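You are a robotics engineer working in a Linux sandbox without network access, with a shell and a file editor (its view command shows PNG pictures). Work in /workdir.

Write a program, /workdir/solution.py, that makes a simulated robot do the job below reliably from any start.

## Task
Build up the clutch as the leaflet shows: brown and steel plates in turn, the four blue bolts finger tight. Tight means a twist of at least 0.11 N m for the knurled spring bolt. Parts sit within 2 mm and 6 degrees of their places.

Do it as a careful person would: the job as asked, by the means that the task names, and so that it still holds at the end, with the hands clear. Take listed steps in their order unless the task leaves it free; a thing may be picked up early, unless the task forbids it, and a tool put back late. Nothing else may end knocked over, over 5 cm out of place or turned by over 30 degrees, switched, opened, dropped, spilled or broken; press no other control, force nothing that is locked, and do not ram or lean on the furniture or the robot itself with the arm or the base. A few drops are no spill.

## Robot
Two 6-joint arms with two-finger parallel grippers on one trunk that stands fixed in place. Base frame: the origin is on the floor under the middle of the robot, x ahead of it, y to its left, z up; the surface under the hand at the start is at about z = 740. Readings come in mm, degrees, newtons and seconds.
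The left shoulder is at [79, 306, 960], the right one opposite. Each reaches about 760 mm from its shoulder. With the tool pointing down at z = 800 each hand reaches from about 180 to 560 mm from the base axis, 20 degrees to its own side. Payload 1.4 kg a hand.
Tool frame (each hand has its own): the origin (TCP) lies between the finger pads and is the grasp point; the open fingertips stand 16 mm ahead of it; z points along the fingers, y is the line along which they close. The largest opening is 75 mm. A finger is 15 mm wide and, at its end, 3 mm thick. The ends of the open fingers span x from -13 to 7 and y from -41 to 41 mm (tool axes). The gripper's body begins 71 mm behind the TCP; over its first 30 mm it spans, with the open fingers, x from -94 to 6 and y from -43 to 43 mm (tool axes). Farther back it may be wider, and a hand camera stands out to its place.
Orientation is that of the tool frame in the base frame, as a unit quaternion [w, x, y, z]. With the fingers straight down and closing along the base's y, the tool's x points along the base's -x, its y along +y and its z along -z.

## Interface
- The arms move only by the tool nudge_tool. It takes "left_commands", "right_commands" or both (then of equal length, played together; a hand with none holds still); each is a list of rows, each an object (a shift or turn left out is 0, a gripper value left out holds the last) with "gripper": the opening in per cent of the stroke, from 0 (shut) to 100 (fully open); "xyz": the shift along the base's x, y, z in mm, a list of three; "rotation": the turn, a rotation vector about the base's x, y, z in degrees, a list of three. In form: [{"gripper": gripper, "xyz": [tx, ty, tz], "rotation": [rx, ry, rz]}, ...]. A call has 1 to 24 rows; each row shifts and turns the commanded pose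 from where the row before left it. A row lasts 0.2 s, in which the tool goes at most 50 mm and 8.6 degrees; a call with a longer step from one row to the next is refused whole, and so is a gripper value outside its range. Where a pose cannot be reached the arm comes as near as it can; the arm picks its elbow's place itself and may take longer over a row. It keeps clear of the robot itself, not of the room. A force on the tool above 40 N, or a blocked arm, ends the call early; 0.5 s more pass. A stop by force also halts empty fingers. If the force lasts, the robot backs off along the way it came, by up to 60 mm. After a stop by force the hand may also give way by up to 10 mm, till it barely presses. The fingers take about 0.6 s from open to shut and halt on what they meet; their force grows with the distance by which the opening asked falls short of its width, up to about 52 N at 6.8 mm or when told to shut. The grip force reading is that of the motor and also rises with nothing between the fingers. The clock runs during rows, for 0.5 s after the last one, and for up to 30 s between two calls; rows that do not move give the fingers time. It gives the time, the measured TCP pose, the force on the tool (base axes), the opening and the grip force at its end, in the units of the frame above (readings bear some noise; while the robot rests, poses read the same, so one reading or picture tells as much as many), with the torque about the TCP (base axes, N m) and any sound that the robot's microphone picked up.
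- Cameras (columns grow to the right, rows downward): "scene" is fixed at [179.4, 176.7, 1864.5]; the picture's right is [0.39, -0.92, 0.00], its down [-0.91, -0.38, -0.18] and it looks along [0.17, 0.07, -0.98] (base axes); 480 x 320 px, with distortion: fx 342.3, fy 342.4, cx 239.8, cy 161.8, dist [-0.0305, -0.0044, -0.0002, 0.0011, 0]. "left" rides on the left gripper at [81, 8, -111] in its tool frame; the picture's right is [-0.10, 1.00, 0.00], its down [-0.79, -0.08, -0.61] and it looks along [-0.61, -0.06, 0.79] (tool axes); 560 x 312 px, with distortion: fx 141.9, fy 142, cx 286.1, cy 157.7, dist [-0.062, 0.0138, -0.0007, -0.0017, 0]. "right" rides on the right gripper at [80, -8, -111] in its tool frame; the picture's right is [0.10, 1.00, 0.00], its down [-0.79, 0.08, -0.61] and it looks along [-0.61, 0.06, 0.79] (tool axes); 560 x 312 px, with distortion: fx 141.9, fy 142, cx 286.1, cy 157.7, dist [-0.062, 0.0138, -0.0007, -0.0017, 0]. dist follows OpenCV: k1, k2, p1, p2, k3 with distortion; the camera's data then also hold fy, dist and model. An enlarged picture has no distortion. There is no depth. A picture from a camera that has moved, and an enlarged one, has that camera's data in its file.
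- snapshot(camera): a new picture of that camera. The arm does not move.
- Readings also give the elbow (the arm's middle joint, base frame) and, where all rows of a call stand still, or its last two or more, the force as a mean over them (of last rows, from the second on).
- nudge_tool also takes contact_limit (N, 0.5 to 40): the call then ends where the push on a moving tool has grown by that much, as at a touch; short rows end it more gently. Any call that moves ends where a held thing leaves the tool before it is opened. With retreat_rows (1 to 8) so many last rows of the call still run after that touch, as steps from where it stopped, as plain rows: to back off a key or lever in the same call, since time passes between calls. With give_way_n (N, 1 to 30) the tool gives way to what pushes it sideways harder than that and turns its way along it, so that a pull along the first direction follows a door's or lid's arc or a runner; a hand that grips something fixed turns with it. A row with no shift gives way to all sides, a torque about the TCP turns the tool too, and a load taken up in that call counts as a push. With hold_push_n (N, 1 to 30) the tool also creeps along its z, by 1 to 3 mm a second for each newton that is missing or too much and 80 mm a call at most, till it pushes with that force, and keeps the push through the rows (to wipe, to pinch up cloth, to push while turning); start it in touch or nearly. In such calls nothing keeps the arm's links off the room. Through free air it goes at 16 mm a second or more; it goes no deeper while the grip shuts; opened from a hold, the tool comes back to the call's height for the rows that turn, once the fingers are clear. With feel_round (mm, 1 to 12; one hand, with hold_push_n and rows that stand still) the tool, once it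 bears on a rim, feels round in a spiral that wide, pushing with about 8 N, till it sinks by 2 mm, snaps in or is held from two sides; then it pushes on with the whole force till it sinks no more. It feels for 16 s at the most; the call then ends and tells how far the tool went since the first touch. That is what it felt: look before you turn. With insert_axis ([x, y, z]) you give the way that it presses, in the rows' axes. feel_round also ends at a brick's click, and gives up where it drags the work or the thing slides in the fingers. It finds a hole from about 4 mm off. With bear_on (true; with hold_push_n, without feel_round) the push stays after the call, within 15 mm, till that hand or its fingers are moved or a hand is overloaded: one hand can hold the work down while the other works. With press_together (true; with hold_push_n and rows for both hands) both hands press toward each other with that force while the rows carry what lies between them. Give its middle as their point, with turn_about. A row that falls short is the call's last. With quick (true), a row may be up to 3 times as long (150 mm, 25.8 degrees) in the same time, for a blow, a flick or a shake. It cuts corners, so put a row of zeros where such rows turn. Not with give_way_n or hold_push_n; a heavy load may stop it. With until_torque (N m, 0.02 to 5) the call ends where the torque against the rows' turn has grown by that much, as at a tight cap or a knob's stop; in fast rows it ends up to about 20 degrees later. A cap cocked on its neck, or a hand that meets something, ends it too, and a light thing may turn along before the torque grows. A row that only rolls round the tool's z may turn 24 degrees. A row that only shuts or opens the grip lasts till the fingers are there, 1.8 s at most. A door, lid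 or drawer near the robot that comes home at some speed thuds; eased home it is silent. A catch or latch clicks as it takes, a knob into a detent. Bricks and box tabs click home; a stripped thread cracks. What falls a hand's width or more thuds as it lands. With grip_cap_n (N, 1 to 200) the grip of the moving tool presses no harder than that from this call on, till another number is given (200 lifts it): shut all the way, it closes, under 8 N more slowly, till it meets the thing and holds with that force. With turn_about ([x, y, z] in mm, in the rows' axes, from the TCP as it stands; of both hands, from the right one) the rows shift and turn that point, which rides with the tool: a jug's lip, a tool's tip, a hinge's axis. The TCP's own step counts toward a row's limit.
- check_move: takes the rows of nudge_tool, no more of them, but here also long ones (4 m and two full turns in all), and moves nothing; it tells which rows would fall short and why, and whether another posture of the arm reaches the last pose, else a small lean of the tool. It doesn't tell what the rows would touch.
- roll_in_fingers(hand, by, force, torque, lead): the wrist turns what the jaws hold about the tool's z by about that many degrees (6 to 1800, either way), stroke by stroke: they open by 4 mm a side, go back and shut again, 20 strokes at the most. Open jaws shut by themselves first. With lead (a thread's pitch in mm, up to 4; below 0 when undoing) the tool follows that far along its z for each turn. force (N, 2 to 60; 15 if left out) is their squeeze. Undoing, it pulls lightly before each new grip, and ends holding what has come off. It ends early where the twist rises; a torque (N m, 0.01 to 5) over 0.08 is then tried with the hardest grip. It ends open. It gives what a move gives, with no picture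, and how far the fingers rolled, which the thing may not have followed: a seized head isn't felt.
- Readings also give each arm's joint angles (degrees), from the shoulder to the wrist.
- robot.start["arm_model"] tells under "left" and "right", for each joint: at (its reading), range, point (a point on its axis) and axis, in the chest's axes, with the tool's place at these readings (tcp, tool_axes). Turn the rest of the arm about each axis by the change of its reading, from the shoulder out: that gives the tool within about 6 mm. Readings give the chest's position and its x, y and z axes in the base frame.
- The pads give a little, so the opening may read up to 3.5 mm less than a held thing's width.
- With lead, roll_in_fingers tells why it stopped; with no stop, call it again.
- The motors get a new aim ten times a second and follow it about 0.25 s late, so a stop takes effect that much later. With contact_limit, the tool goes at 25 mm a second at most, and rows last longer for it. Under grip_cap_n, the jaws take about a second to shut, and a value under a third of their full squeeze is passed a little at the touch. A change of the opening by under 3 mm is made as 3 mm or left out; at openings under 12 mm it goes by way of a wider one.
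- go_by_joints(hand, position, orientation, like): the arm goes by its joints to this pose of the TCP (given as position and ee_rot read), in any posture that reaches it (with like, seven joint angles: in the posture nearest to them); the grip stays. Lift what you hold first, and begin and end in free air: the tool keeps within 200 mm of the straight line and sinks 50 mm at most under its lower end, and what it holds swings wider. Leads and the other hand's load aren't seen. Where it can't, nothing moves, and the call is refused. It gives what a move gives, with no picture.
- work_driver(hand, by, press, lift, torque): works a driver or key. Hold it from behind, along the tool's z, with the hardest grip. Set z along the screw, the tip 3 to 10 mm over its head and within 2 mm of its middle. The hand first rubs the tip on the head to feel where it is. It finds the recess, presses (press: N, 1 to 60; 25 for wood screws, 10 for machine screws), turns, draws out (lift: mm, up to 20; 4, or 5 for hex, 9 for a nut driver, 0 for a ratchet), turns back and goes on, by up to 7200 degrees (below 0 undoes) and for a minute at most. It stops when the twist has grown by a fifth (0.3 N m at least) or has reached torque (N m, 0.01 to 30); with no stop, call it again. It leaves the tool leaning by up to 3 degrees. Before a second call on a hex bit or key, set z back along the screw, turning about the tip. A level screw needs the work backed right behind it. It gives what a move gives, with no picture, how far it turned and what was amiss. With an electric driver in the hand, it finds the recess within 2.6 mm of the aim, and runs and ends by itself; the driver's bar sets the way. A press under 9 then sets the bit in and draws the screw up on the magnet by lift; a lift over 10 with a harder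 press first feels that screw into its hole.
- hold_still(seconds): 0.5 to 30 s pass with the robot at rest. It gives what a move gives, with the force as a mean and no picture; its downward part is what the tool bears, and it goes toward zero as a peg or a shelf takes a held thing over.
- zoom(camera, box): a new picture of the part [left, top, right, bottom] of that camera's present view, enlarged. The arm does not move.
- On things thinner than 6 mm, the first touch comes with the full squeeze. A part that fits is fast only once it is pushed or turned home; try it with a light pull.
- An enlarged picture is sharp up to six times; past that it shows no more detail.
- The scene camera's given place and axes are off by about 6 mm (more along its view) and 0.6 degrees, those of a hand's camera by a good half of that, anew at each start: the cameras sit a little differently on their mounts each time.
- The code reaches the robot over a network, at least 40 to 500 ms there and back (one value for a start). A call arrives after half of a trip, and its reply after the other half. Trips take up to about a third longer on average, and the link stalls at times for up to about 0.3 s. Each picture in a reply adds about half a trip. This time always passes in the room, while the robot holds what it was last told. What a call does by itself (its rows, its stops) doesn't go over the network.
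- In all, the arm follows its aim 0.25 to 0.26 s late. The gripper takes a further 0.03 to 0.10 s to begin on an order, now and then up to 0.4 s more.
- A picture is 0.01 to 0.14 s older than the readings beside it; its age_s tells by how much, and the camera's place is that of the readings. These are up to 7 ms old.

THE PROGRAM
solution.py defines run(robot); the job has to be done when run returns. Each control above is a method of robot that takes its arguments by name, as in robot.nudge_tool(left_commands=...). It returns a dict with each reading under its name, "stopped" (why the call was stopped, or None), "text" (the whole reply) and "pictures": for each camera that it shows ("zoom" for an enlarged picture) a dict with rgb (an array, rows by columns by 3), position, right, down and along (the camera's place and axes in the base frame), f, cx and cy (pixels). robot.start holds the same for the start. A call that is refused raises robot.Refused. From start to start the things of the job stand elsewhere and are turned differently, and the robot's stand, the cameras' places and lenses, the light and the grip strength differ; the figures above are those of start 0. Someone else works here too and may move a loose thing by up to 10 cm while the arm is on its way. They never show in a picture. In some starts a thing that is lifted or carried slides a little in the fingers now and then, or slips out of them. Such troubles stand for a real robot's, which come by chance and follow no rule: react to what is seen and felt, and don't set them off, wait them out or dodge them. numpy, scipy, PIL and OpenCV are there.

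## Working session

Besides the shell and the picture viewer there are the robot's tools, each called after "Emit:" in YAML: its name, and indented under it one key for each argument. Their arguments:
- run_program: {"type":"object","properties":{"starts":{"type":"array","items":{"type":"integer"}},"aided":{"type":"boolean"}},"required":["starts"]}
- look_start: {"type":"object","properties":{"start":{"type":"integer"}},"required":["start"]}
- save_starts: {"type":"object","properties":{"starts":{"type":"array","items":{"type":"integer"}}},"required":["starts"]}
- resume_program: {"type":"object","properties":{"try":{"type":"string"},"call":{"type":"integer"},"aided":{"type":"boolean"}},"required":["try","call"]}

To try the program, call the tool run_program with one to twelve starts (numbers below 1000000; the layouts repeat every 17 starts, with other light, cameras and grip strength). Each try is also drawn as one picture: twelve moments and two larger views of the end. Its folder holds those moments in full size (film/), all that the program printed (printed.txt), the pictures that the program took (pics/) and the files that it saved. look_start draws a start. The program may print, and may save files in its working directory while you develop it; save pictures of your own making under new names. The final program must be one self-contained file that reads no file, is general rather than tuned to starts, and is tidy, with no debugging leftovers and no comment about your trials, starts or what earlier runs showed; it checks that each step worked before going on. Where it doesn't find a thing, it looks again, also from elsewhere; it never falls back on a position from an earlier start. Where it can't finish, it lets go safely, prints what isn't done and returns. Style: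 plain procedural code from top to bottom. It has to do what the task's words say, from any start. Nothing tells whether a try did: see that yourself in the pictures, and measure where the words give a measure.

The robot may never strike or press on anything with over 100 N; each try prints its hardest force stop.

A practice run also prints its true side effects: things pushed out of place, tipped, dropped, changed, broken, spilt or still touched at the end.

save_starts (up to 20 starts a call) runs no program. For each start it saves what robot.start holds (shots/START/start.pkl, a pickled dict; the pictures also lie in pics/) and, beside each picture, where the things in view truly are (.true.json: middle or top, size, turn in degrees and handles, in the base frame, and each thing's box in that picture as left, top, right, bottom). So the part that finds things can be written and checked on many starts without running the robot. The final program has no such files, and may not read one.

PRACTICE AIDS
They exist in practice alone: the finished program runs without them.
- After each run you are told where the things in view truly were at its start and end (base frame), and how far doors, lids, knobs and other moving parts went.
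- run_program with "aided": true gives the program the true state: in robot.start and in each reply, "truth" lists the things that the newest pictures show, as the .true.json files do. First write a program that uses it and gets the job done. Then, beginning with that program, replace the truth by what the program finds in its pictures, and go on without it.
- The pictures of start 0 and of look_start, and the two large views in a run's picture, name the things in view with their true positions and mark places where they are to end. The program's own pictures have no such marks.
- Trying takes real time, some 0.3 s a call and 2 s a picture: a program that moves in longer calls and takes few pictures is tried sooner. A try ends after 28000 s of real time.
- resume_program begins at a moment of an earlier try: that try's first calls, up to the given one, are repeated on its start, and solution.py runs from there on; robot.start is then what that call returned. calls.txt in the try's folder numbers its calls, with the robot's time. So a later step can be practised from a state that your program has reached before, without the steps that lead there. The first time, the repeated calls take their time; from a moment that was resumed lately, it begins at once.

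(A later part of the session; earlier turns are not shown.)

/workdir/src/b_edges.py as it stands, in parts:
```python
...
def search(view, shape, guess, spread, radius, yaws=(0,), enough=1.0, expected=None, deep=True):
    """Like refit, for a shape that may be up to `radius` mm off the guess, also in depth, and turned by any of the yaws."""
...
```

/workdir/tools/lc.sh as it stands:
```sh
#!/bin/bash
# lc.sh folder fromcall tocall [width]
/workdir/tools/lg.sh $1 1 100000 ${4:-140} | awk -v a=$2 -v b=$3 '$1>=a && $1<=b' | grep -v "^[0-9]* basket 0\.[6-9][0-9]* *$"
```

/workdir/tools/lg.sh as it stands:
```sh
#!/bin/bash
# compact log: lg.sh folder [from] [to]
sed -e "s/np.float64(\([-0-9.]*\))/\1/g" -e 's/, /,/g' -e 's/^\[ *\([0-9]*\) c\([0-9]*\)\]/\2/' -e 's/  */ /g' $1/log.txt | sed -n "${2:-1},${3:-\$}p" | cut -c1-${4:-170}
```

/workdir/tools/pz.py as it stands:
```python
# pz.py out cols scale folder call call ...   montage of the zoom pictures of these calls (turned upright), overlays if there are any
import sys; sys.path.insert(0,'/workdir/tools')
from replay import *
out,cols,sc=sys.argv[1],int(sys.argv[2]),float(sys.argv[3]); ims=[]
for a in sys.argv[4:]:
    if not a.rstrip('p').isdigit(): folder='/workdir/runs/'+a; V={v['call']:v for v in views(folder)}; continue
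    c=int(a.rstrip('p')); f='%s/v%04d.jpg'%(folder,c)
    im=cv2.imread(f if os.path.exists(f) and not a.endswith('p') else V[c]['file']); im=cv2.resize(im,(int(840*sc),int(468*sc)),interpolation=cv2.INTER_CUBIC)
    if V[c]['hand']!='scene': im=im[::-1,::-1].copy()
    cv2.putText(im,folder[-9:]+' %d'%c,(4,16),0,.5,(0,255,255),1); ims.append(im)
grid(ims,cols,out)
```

View /tmp/m.png

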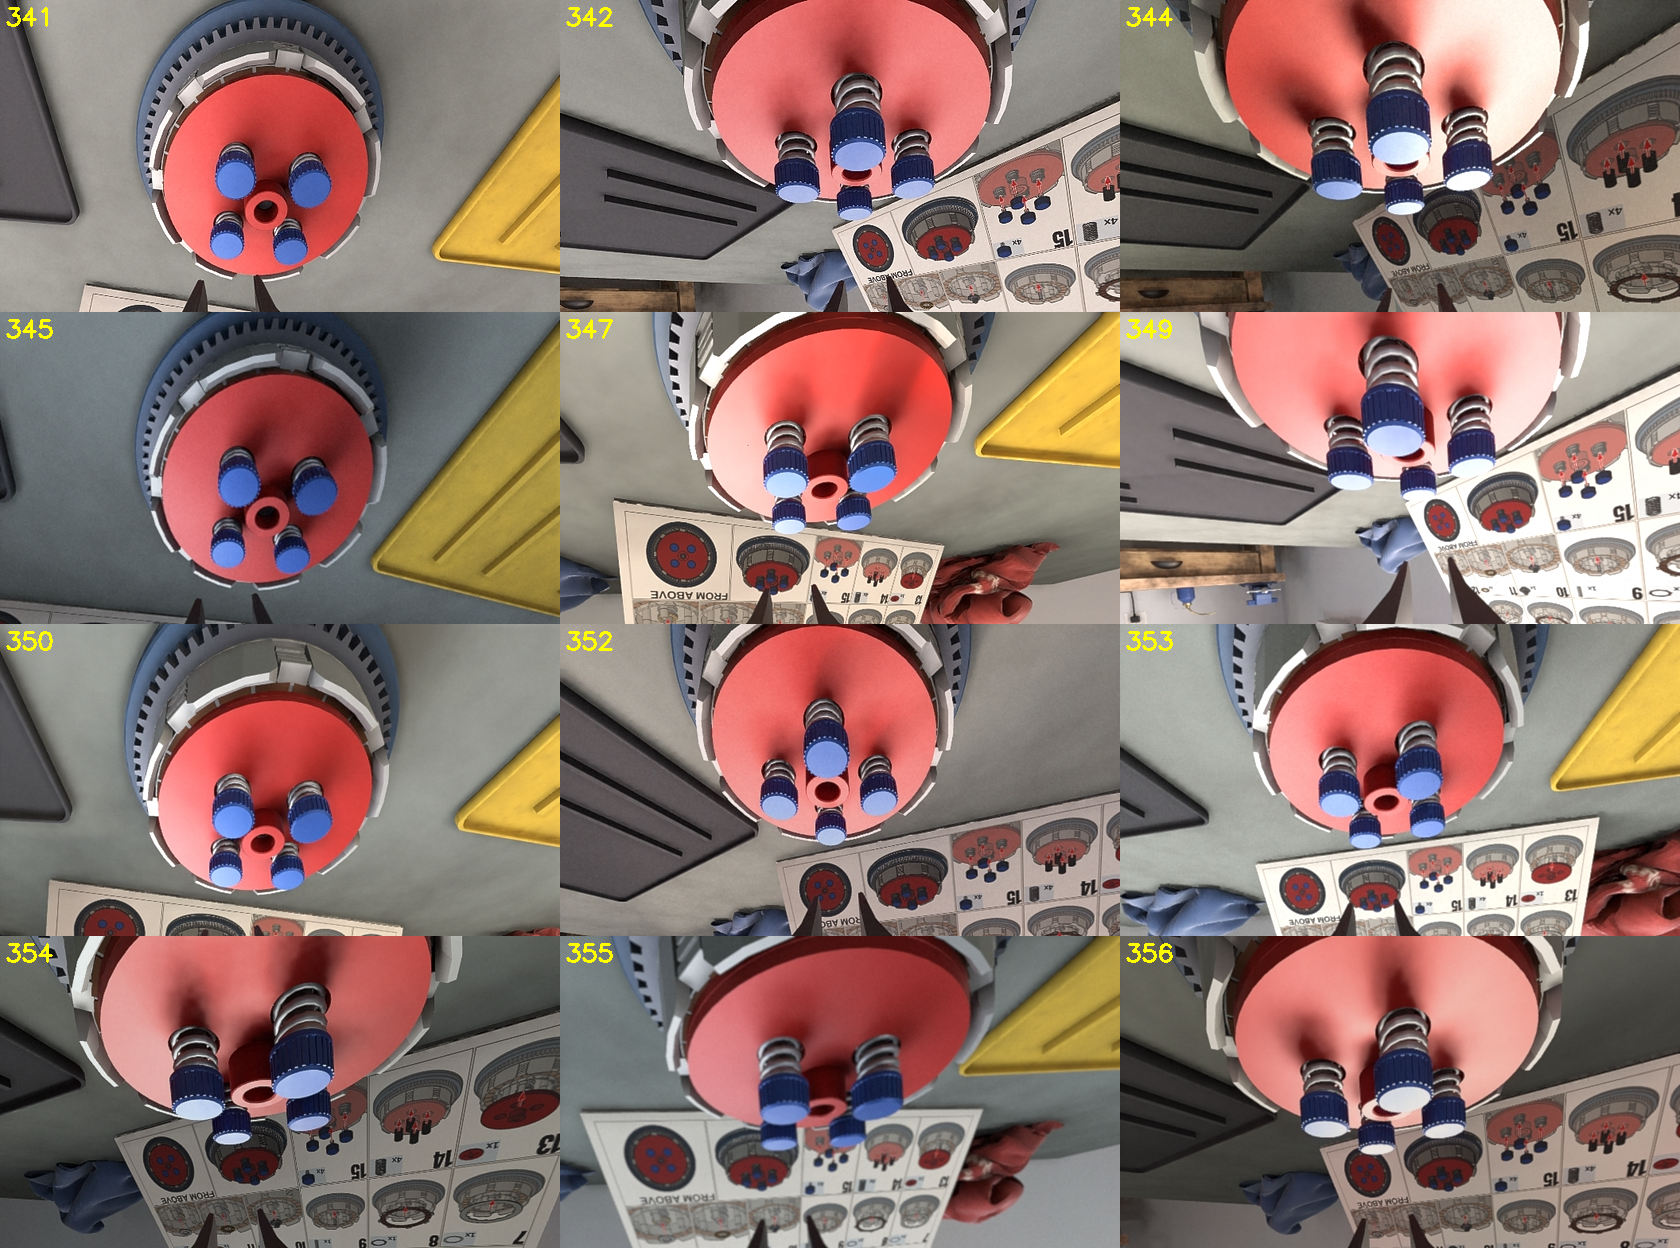

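```bash
cd /workdir && cat > /tmp/c2.py <<'EOF'
import re,sys,glob,numpy as np
pre={}; seat={}
for d in sorted(glob.glob('/workdir/runs/035_start*')):
    L=open(d+'/log.txt').read().split('\n'); firm=[]
    for l in L:
        m=re.search(r'firm (\d+) (\d+) head ([\d.]+) twist (-?[\d.]+) ([\d.]+) ([\d.]+)',l)
        if m: firm.append((int(m[1]),int(m[2]),float(m[4]),float(m[6])))
        m=re.search(r'stroke (\d+) (\d+) (\d+) (\d+)$',l)
        if m: lean=int(m[2]); ang=int(m[3])+int(m[4])
        if 'DONE' in l and 'bolt' in l:
            n=int(np.ceil(ang/34)); t=np.array([f[2] for f in firm]); k=np.argmax(t>0.125)
            key=lean//15
            pre.setdefault(key,[]).extend(t[:max(0,k-1)]); seat.setdefault(key,[]).extend(t[k+1:])
            if lean>=52: print(d[-3:],lean,ang,'turns at first rise %.2f'%((firm[k][0]+firm[k][1]/n)*ang/360),' '.join('%.2f'%x for x in t[-12:]),'F',firm[-1][3])
            firm=[]
for k in sorted(pre): print('lean',k*15,'before',len(pre[k]),np.mean(pre[k]).round(3),np.std(pre[k]).round(3),np.max(pre[k]),'seat',len(seat[k]),np.mean(seat[k]).round(3),np.std(seat[k]).round(3))
EOF
python3 /tmp/c2.py; echo; tools/lc.sh runs/035_start354 405 425 170; echo; tools/lc.sh runs/035_start345 345 400 170
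```

```text
342 52 104 turns at first rise 6.43 0.00 0.01 -0.06 -0.04 -0.01 0.01 0.01 0.02 0.05 0.08 0.23 0.19 F 35.1
342 52 96 turns at first rise 6.49 -0.02 -0.04 -0.06 -0.01 0.02 -0.05 -0.04 0.06 0.15 0.19 0.11 0.20 F 36.4
344 56 64 turns at first rise 6.49 0.01 -0.05 -0.02 -0.04 0.03 -0.02 0.02 0.07 0.07 0.18 0.13 0.17 F 32.2
344 56 80 turns at first rise 6.37 -0.00 0.04 -0.01 -0.04 -0.03 -0.07 -0.03 0.03 0.05 0.14 0.20 0.18 F 32.1
344 56 88 turns at first rise 6.44 -0.02 -0.02 0.01 -0.04 -0.03 0.06 -0.02 -0.02 0.02 0.18 0.15 0.20 F 30.2
344 56 56 turns at first rise 6.53 -0.03 0.02 -0.02 0.02 -0.01 -0.00 -0.01 0.01 -0.02 0.16 0.14 0.17 F 30.7
349 52 112 turns at first rise 6.22 0.02 -0.04 -0.02 -0.07 -0.02 0.09 0.04 0.02 0.11 0.17 0.15 0.22 F 37.3
349 56 104 turns at first rise 6.43 -0.04 -0.05 0.02 -0.02 -0.02 -0.06 0.00 0.06 0.20 0.09 0.07 0.19 F 37.2
354 56 96 turns at first rise 6.49 -0.04 -0.00 -0.01 -0.00 0.03 0.03 0.04 0.04 0.08 0.16 0.07 0.23 F 36.3
354 52 100 turns at first rise 6.48 -0.03 -0.01 0.05 -0.03 0.01 0.04 -0.02 -0.05 0.01 0.23 0.09 0.20 F 35.9
354 56 120 turns at first rise 6.50 -0.01 -0.04 0.02 0.01 -0.02 -0.07 -0.02 -0.02 0.06 0.13 0.17 0.17 F 35.2
354 56 84 turns at first rise 6.84 -0.01 -0.07 -0.03 -0.02 -0.01 -0.00 0.00 0.11 0.12 0.12 0.22 0.23 F 36.2
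355 52 104 turns at first rise 6.50 -0.07 -0.07 -0.05 -0.03 -0.01 -0.01 -0.02 0.05 0.04 0.02 0.18 0.17 F 41.4
355 52 128 turns at first rise 6.31 -0.01 -0.00 0.01 -0.04 0.13 0.09 0.10 -0.12 0.01 -0.01 0.16 0.20 F 36.4
355 56 104 turns at first rise 6.57 -0.07 -0.06 -0.04 0.03 -0.01 -0.10 0.01 0.02 -0.05 -0.01 0.18 0.16 F 36.8
356 56 64 turns at first rise 6.40 -0.06 -0.01 -0.05 -0.04 -0.05 -0.00 -0.03 0.11 0.02 0.15 0.17 0.16 F 37.3
356 56 68 turns at first rise 6.71 -0.07 -0.03 -0.06 0.03 -0.03 0.07 0.04 0.11 0.13 0.10 0.19 0.20 F 33.6
356 56 88 turns at first rise 6.93 -0.06 -0.00 -0.07 -0.04 0.04 -0.04 0.04 0.09 0.14 0.20 0.11 0.20 F 32.9
356 56 56 turns at first rise 6.38 -0.01 -0.01 -0.02 -0.07 -0.01 -0.02 -0.01 -0.01 0.01 -0.03 0.16 0.16 F 33.3
lean 0 before 111 0.003 0.025 0.06 seat 13 0.266 0.056
lean 15 before 53 -0.0 0.027 0.06 seat 6 0.273 0.044
lean 30 before 66 -0.016 0.029 0.06 seat 12 0.192 0.039
lean 45 before 231 -0.014 0.039 0.12 seat 49 0.155 0.069

405 grip 22.9 59.5 [-1.18,-0.02,-0.8,0.02,-0.28,-0.23]
406 bring right pressure plate 0 3.16 [17.82,13.95,137.25,6.58,88.29,-2.91]
408 green tray 0.87 ([4.3,4.96,2.79,-0.04,0.34,0.21],1.0)
409 held 0.85 [-0.26,0.01,0.54,0.06,-0.07,0.12] 22.9
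411 green tray 0.84 
412 held 0.92 [0.07,-0.07,0.6,-0.05,0.05,-0.16] 22.9
412 steer 3.5 aside [2.73,-0.01,0.11] above 13.58 turn 0.57 pressed 0.0
414 green tray 0.84 
415 held 0.94 [0.02,-0.04,0.56,-0.02,0.06,-0.18] 22.9
415 steer 3.5 aside [2.27,-0.31,0.09] above 5.29 turn 0.41 pressed 2.22
417 green tray 0.84 
417 lower 0.0 aside [2.3,-0.23,0.09] above 0.8 turn 0.31 [-2.5,-0.9,9.4]
419 STOP stopped in row 2 (right hand): the force on the tool passed its limit at 40 N (the readings are from after the stop); the commanded pose is now the measured one 
419 TROUBLE pressure plate RuntimeError the right arm stopped: stopped in row 2 (right hand): the force on the tool passed its limit at 40 N (the readings are from after 
424 basket 0.87 ([-0.02,0.24,-7.39,-0.3,0.52,0.25],1.0)
424 landmark basket 6.29 0.25
425 green tray 0.95 ([0.38,-2.6,-4.48,-0.58,0.41,-0.11],1.0)
425 landmark green tray 5.19 -0.11

346 sway [0.82,0.54,0.26]
347 held 0.95 [1.16,-0.32,0.28,-0.16,-0.11,-0.11] 23.0
349 green tray 0.93 
350 held 0.93 [0.17,-0.15,0.02,-0.15,-0.17,-0.07] 23.0
350 steer 3.5 aside [3.9,-2.67,0.1] above 14.96 turn 0.85 pressed 0.0
352 green tray 0.94 
353 held 0.93 [0.13,-0.18,0.08,-0.18,-0.16,-0.12] 23.0
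353 steer 3.5 aside [2.09,3.66,0.16] above 0.83 turn 0.66 pressed 1.67
355 green tray 0.94 
356 held 0.93 [0.11,-0.03,0.12,-0.13,-0.16,-0.11] 23.0
356 steer 3.5 aside [0.45,0.39,0.03] above 1.24 turn 0.45 pressed 0.0
358 green tray 0.94 
358 lower 0.0 aside [-5.56,-6.12,-0.46] above 8.46 turn 1.13 [-1.7,-1.6,1.8]
360 green tray 0.94 
361 held 0.93 [0.04,-0.09,0.11,-0.13,-0.15,-0.13] 23.0
361 steer 3.5 aside [-9.56,-11.85,-1.02] above 17.02 turn 1.78 pressed 0.0
363 sway [0.86,0.62,0.02]
365 green tray 0.93 
366 held 0.93 [0.18,-0.05,-0.01,-0.11,-0.17,-0.13] 23.0
366 steer 3.5 aside [-3.39,-5.68,-0.52] above 21.7 turn 1.22 pressed 2.05
368 sway [0.63,0.78,-0.1]
370 sway [0.62,0.79,-0.2]
372 green tray 0.93 
373 held 0.91 [0.06,0.47,0.25,1.03,-0.22,-0.09] 23.0
373 steer 3.5 aside [-1.03,-2.97,-0.2] above 16.07 turn 0.16 pressed 6.05
373 TROUBLE pressure plate RuntimeError the hand comes down on something
377 basket 0.97 ([2.12,2.14,-3.84,0.37,-0.42,0.07],1.0)
377 landmark basket 1.29 0.07
378 green tray 1.0 ([0.04,-1.65,6.92,-1.8,-0.47,-0.06],1.0)
378 landmark green tray 0.63 -0.06
378 bring right pressure plate 0 4.44 [53.59,36.33,105.76,22.37,90.59,7.67]
381 green tray 0.91 ([4.27,-0.41,-1.08,0.77,-0.18,-0.04],1.0)
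382 held 0.91 [0.11,0.42,0.16,0.97,-0.29,-0.15] 23.0
384 green tray 0.91 
385 held 0.93 [-0.05,0.4,0.4,0.86,-0.02,-0.3] 23.0
385 steer 3.5 aside [-5.81,-5.98,-0.77] above 25.78 turn 1.13 pressed 0.0
386 STOP stopped in row 8 (right hand): the force on the tool passed its limit at 40 N (the readings are from after the stop); the commanded pose is now the measured one 
386 TROUBLE pressure plate RuntimeError the right arm stopped: stopped in row 8 (right hand): the force on the tool passed its limit at 40 N (the readings are from after 
390 basket 0.96 ([2.03,2.14,-3.73,0.41,-0.37,0.09],1.0)
390 landmark basket 1.28 0.09
391 green tray 1.0 ([0.02,-1.62,6.82,-1.84,-0.3,-0.11],1.0)
391 landmark green tray 0.62 -0.11
391 bring right pressure plate 0 9.03 [38.42,56.67,69.49,37.7,86.01,-6.51]
394 basket 0.65 ([9.83,3.69,6.06,-2.87,-1.13,-0.05],1.0)
395 held 0.91 [-0.09,0.22,1.7,0.68,-0.55,-0.96] 23.0
398 held 0.93 [-0.15,0.2,1.85,0.49,-0.5,-0.99] 23.0
398 steer 3.5 aside [6.73,3.32,0.34] above 6.31 turn 0.41 pressed 0.0
```

```bash
cd /workdir && tools/lc.sh runs/035_start345 322 346 170; tools/lc.sh runs/035_start345 398 412 170; grep -n "^35[0-9] \|^36[0-9] \|^38[3-7] " runs/035_start345/calls.txt | cut -c1-200 | head -30; python3 tools/pz.py /tmp/m.png 3 1 035_start345 355 356 358 361 372 385
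```

```text
322 find right {'pressure': (1,[0.95,0.37])}
322 found pressure plate [0.0,8.48,1.27,1.0,-1.45,-3.67] 1.76 1 False
322 plan right pressure plate [309.0,-6.0,751.0] w 23.8 head 16 lean 14 12 cost 1 14
324 part 0.99 [-1.53,-0.18,-0.68,-0.07,-0.02,0.03]
324 steer 0.0 aside [1.95,-0.15,0.05] above 20.44 turn 0.25 pressed 0.0
326 part 0.98 [-0.51,-0.56,0.08,-0.13,-0.11,0.03]
326 steer 0.0 aside [1.57,0.53,0.05] above 0.05 turn 0.4 pressed 0.0
328 part 0.98 [0.0,0.18,-0.02,-0.11,-0.12,0.01]
328 steer 0.0 aside [0.23,-0.43,0.0] above 0.08 turn 0.15 pressed 0.0
329 grip 23.0 55.4 [-0.3,0.44,-0.07,0.07,0.08,0.1]
330 bring right pressure plate 0 0.14 [49.71,34.08,104.32,29.53,90.04,-0.2]
332 sway [0.83,0.54,0.23]
334 sway [0.91,0.51,0.19]
336 sway [0.79,0.59,0.25]
338 sway [0.83,0.54,0.26]
339 green tray 0.91 ([5.19,17.11,8.21,2.43,-0.4,-3.72],1.0)
340 sway [0.82,0.54,0.26]
342 sway [0.82,0.54,0.26]
344 sway [0.82,0.54,0.26]
346 sway [0.82,0.54,0.26]
398 held 0.93 [-0.15,0.2,1.85,0.49,-0.5,-0.99] 23.0
398 steer 3.5 aside [6.73,3.32,0.34] above 6.31 turn 0.41 pressed 0.0
401 held 0.94 [-0.16,0.19,1.74,0.47,-0.51,-1.02] 23.0
401 steer 3.5 aside [14.14,9.34,0.52] above 5.71 turn 1.97 pressed 0.0
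403 sway [0.57,0.85,-0.1]
406 held 0.93 [-0.14,0.19,1.83,0.45,-0.55,-1.01] 23.0
406 steer 3.5 aside [-3.11,0.92,-0.08] above 11.4 turn 0.6 pressed 0.0
409 held 0.94 [-0.11,0.2,1.75,0.48,-0.58,-0.99] 23.0
409 steer 3.5 aside [1.61,0.05,0.05] above 4.57 turn 0.52 pressed 1.64
411 lower 0.0 aside [2.86,-0.85,0.07] above 0.29 turn 0.48 [-0.8,-1.0,0.3]
350:350 463.6 s zoom
351:351 466.0 s nudge_tool
352:352 466.0 s zoom
353:353 466.3 s zoom
354:354 468.6 s nudge_tool
355:355 468.6 s zoom
356:356 468.9 s zoom
357:357 470.0 s nudge_tool
358:358 470.0 s zoom
359:359 472.8 s nudge_tool
360:360 472.8 s zoom
361:361 473.2 s zoom
362:362 475.6 s nudge_tool
363:363 475.6 s zoom
364:364 476.8 s hold_still
365:365 476.8 s zoom
366:366 477.1 s zoom
367:367 479.2 s nudge_tool
368:368 479.3 s zoom
369:369 480.4 s hold_still
383:383 503.6 s nudge_tool
384:384 503.6 s zoom
385:385 503.9 s zoom
386:386 506.3 s nudge_tool
387:387 509.3 s nudge_tool
```

View /tmp/m.png

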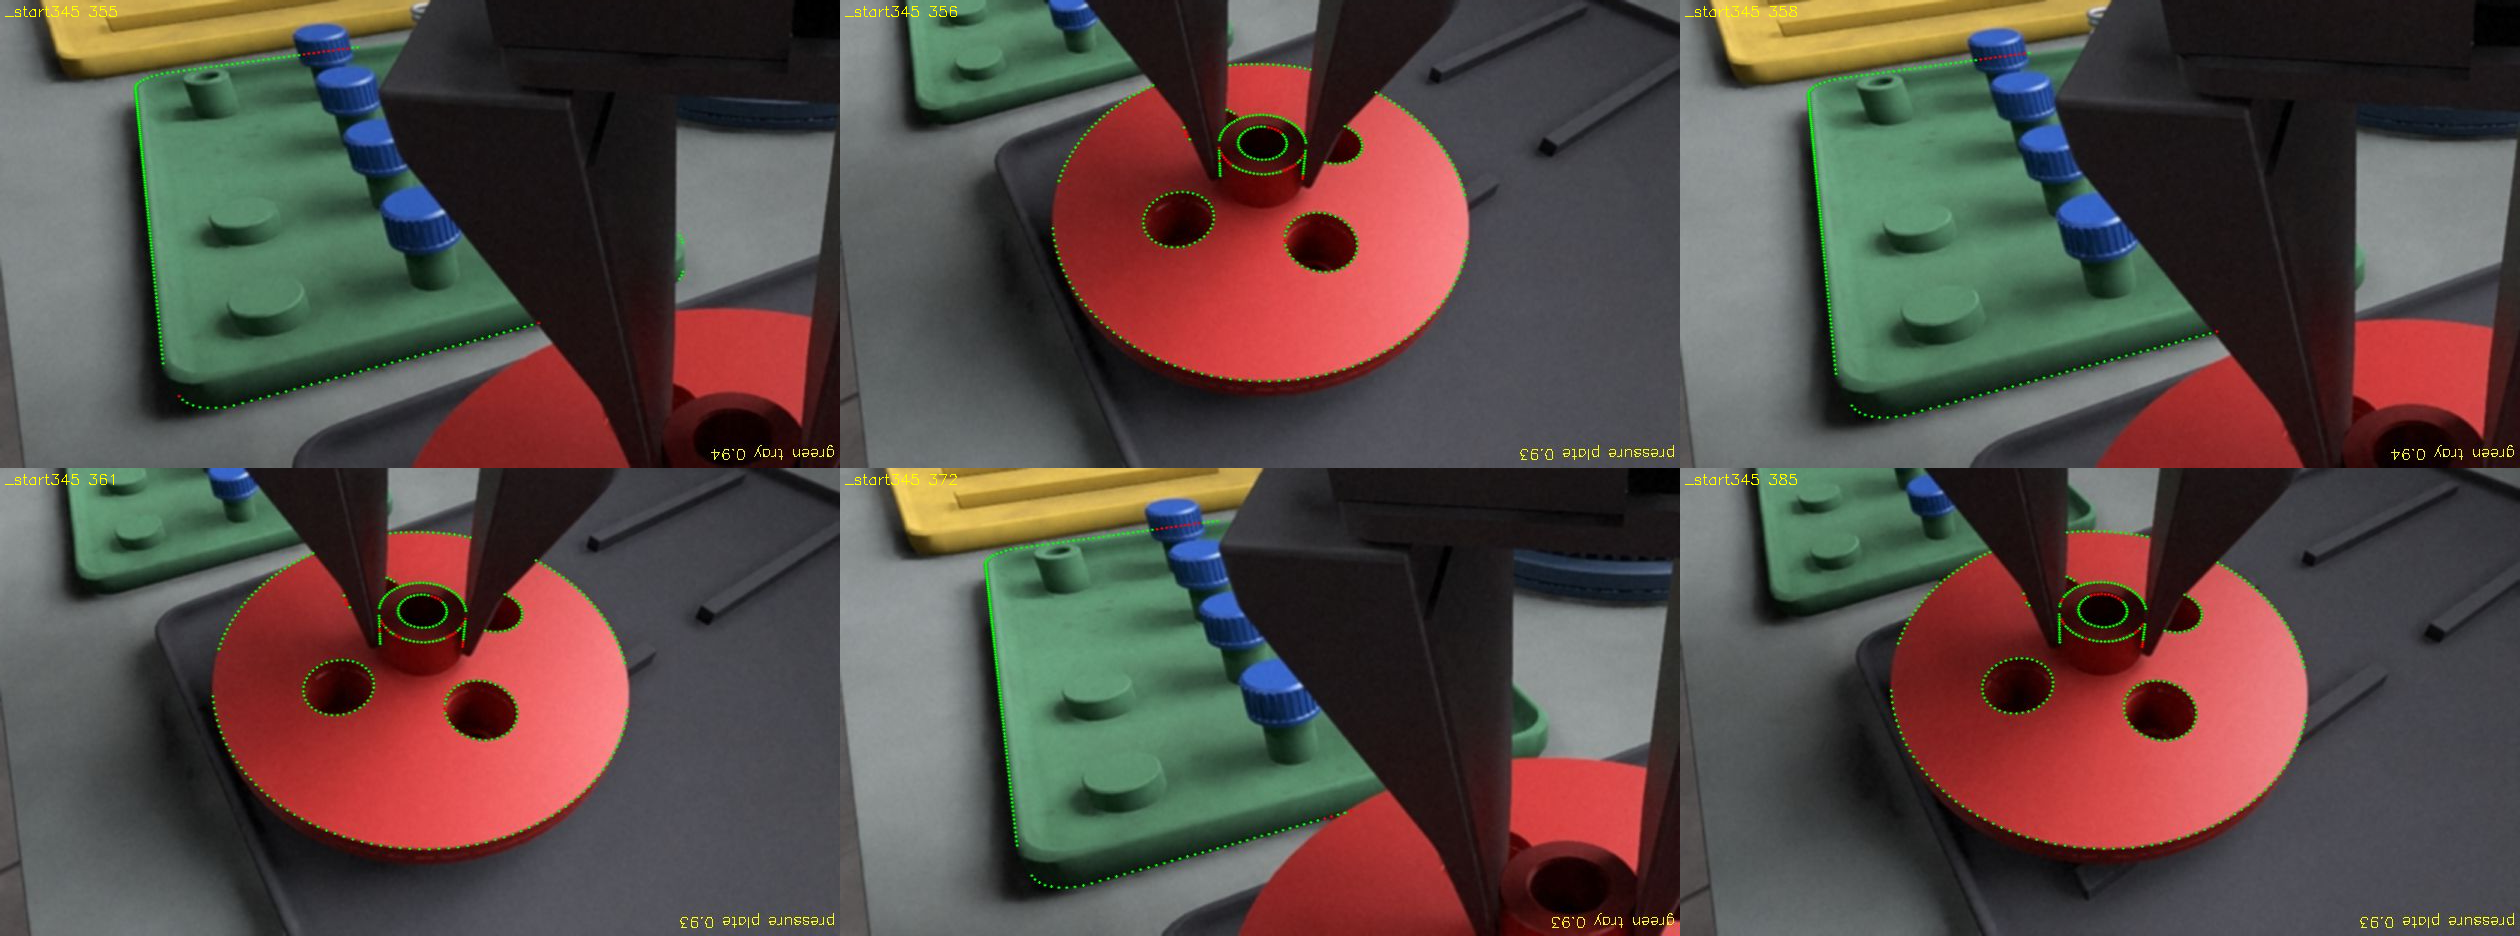

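```bash
cd /workdir && ls && wc -l src/*.py && cat build.sh
```

```text
build.sh
explore_lib.py
old
pics
runs
shots
solution.py
src
start0
tools
    78 src/a_geom.py
   255 src/b_edges.py
    47 src/c_arm.py
   261 src/d_shapes.py
   173 src/e_motion.py
    95 src/f_look.py
   257 src/g_find.py
   144 src/ga_fallen.py
   550 src/h_handle.py
    93 src/ha_seat.py
   152 src/i_bolts.py
   100 src/j_main.py
    64 src/z_dev.py
  2269 total
#!/bin/bash
# usage: build.sh extra files...  (concatenates $(ls src/[a-y]*_*.py | LC_ALL=C sort), dev hooks and the given files into solution.py)
cd /workdir; cat $(ls src/[a-y]*_*.py | LC_ALL=C sort) src/z_dev.py "$@" > solution.py; python3 -c "import ast;ast.parse(open('solution.py').read())"
```

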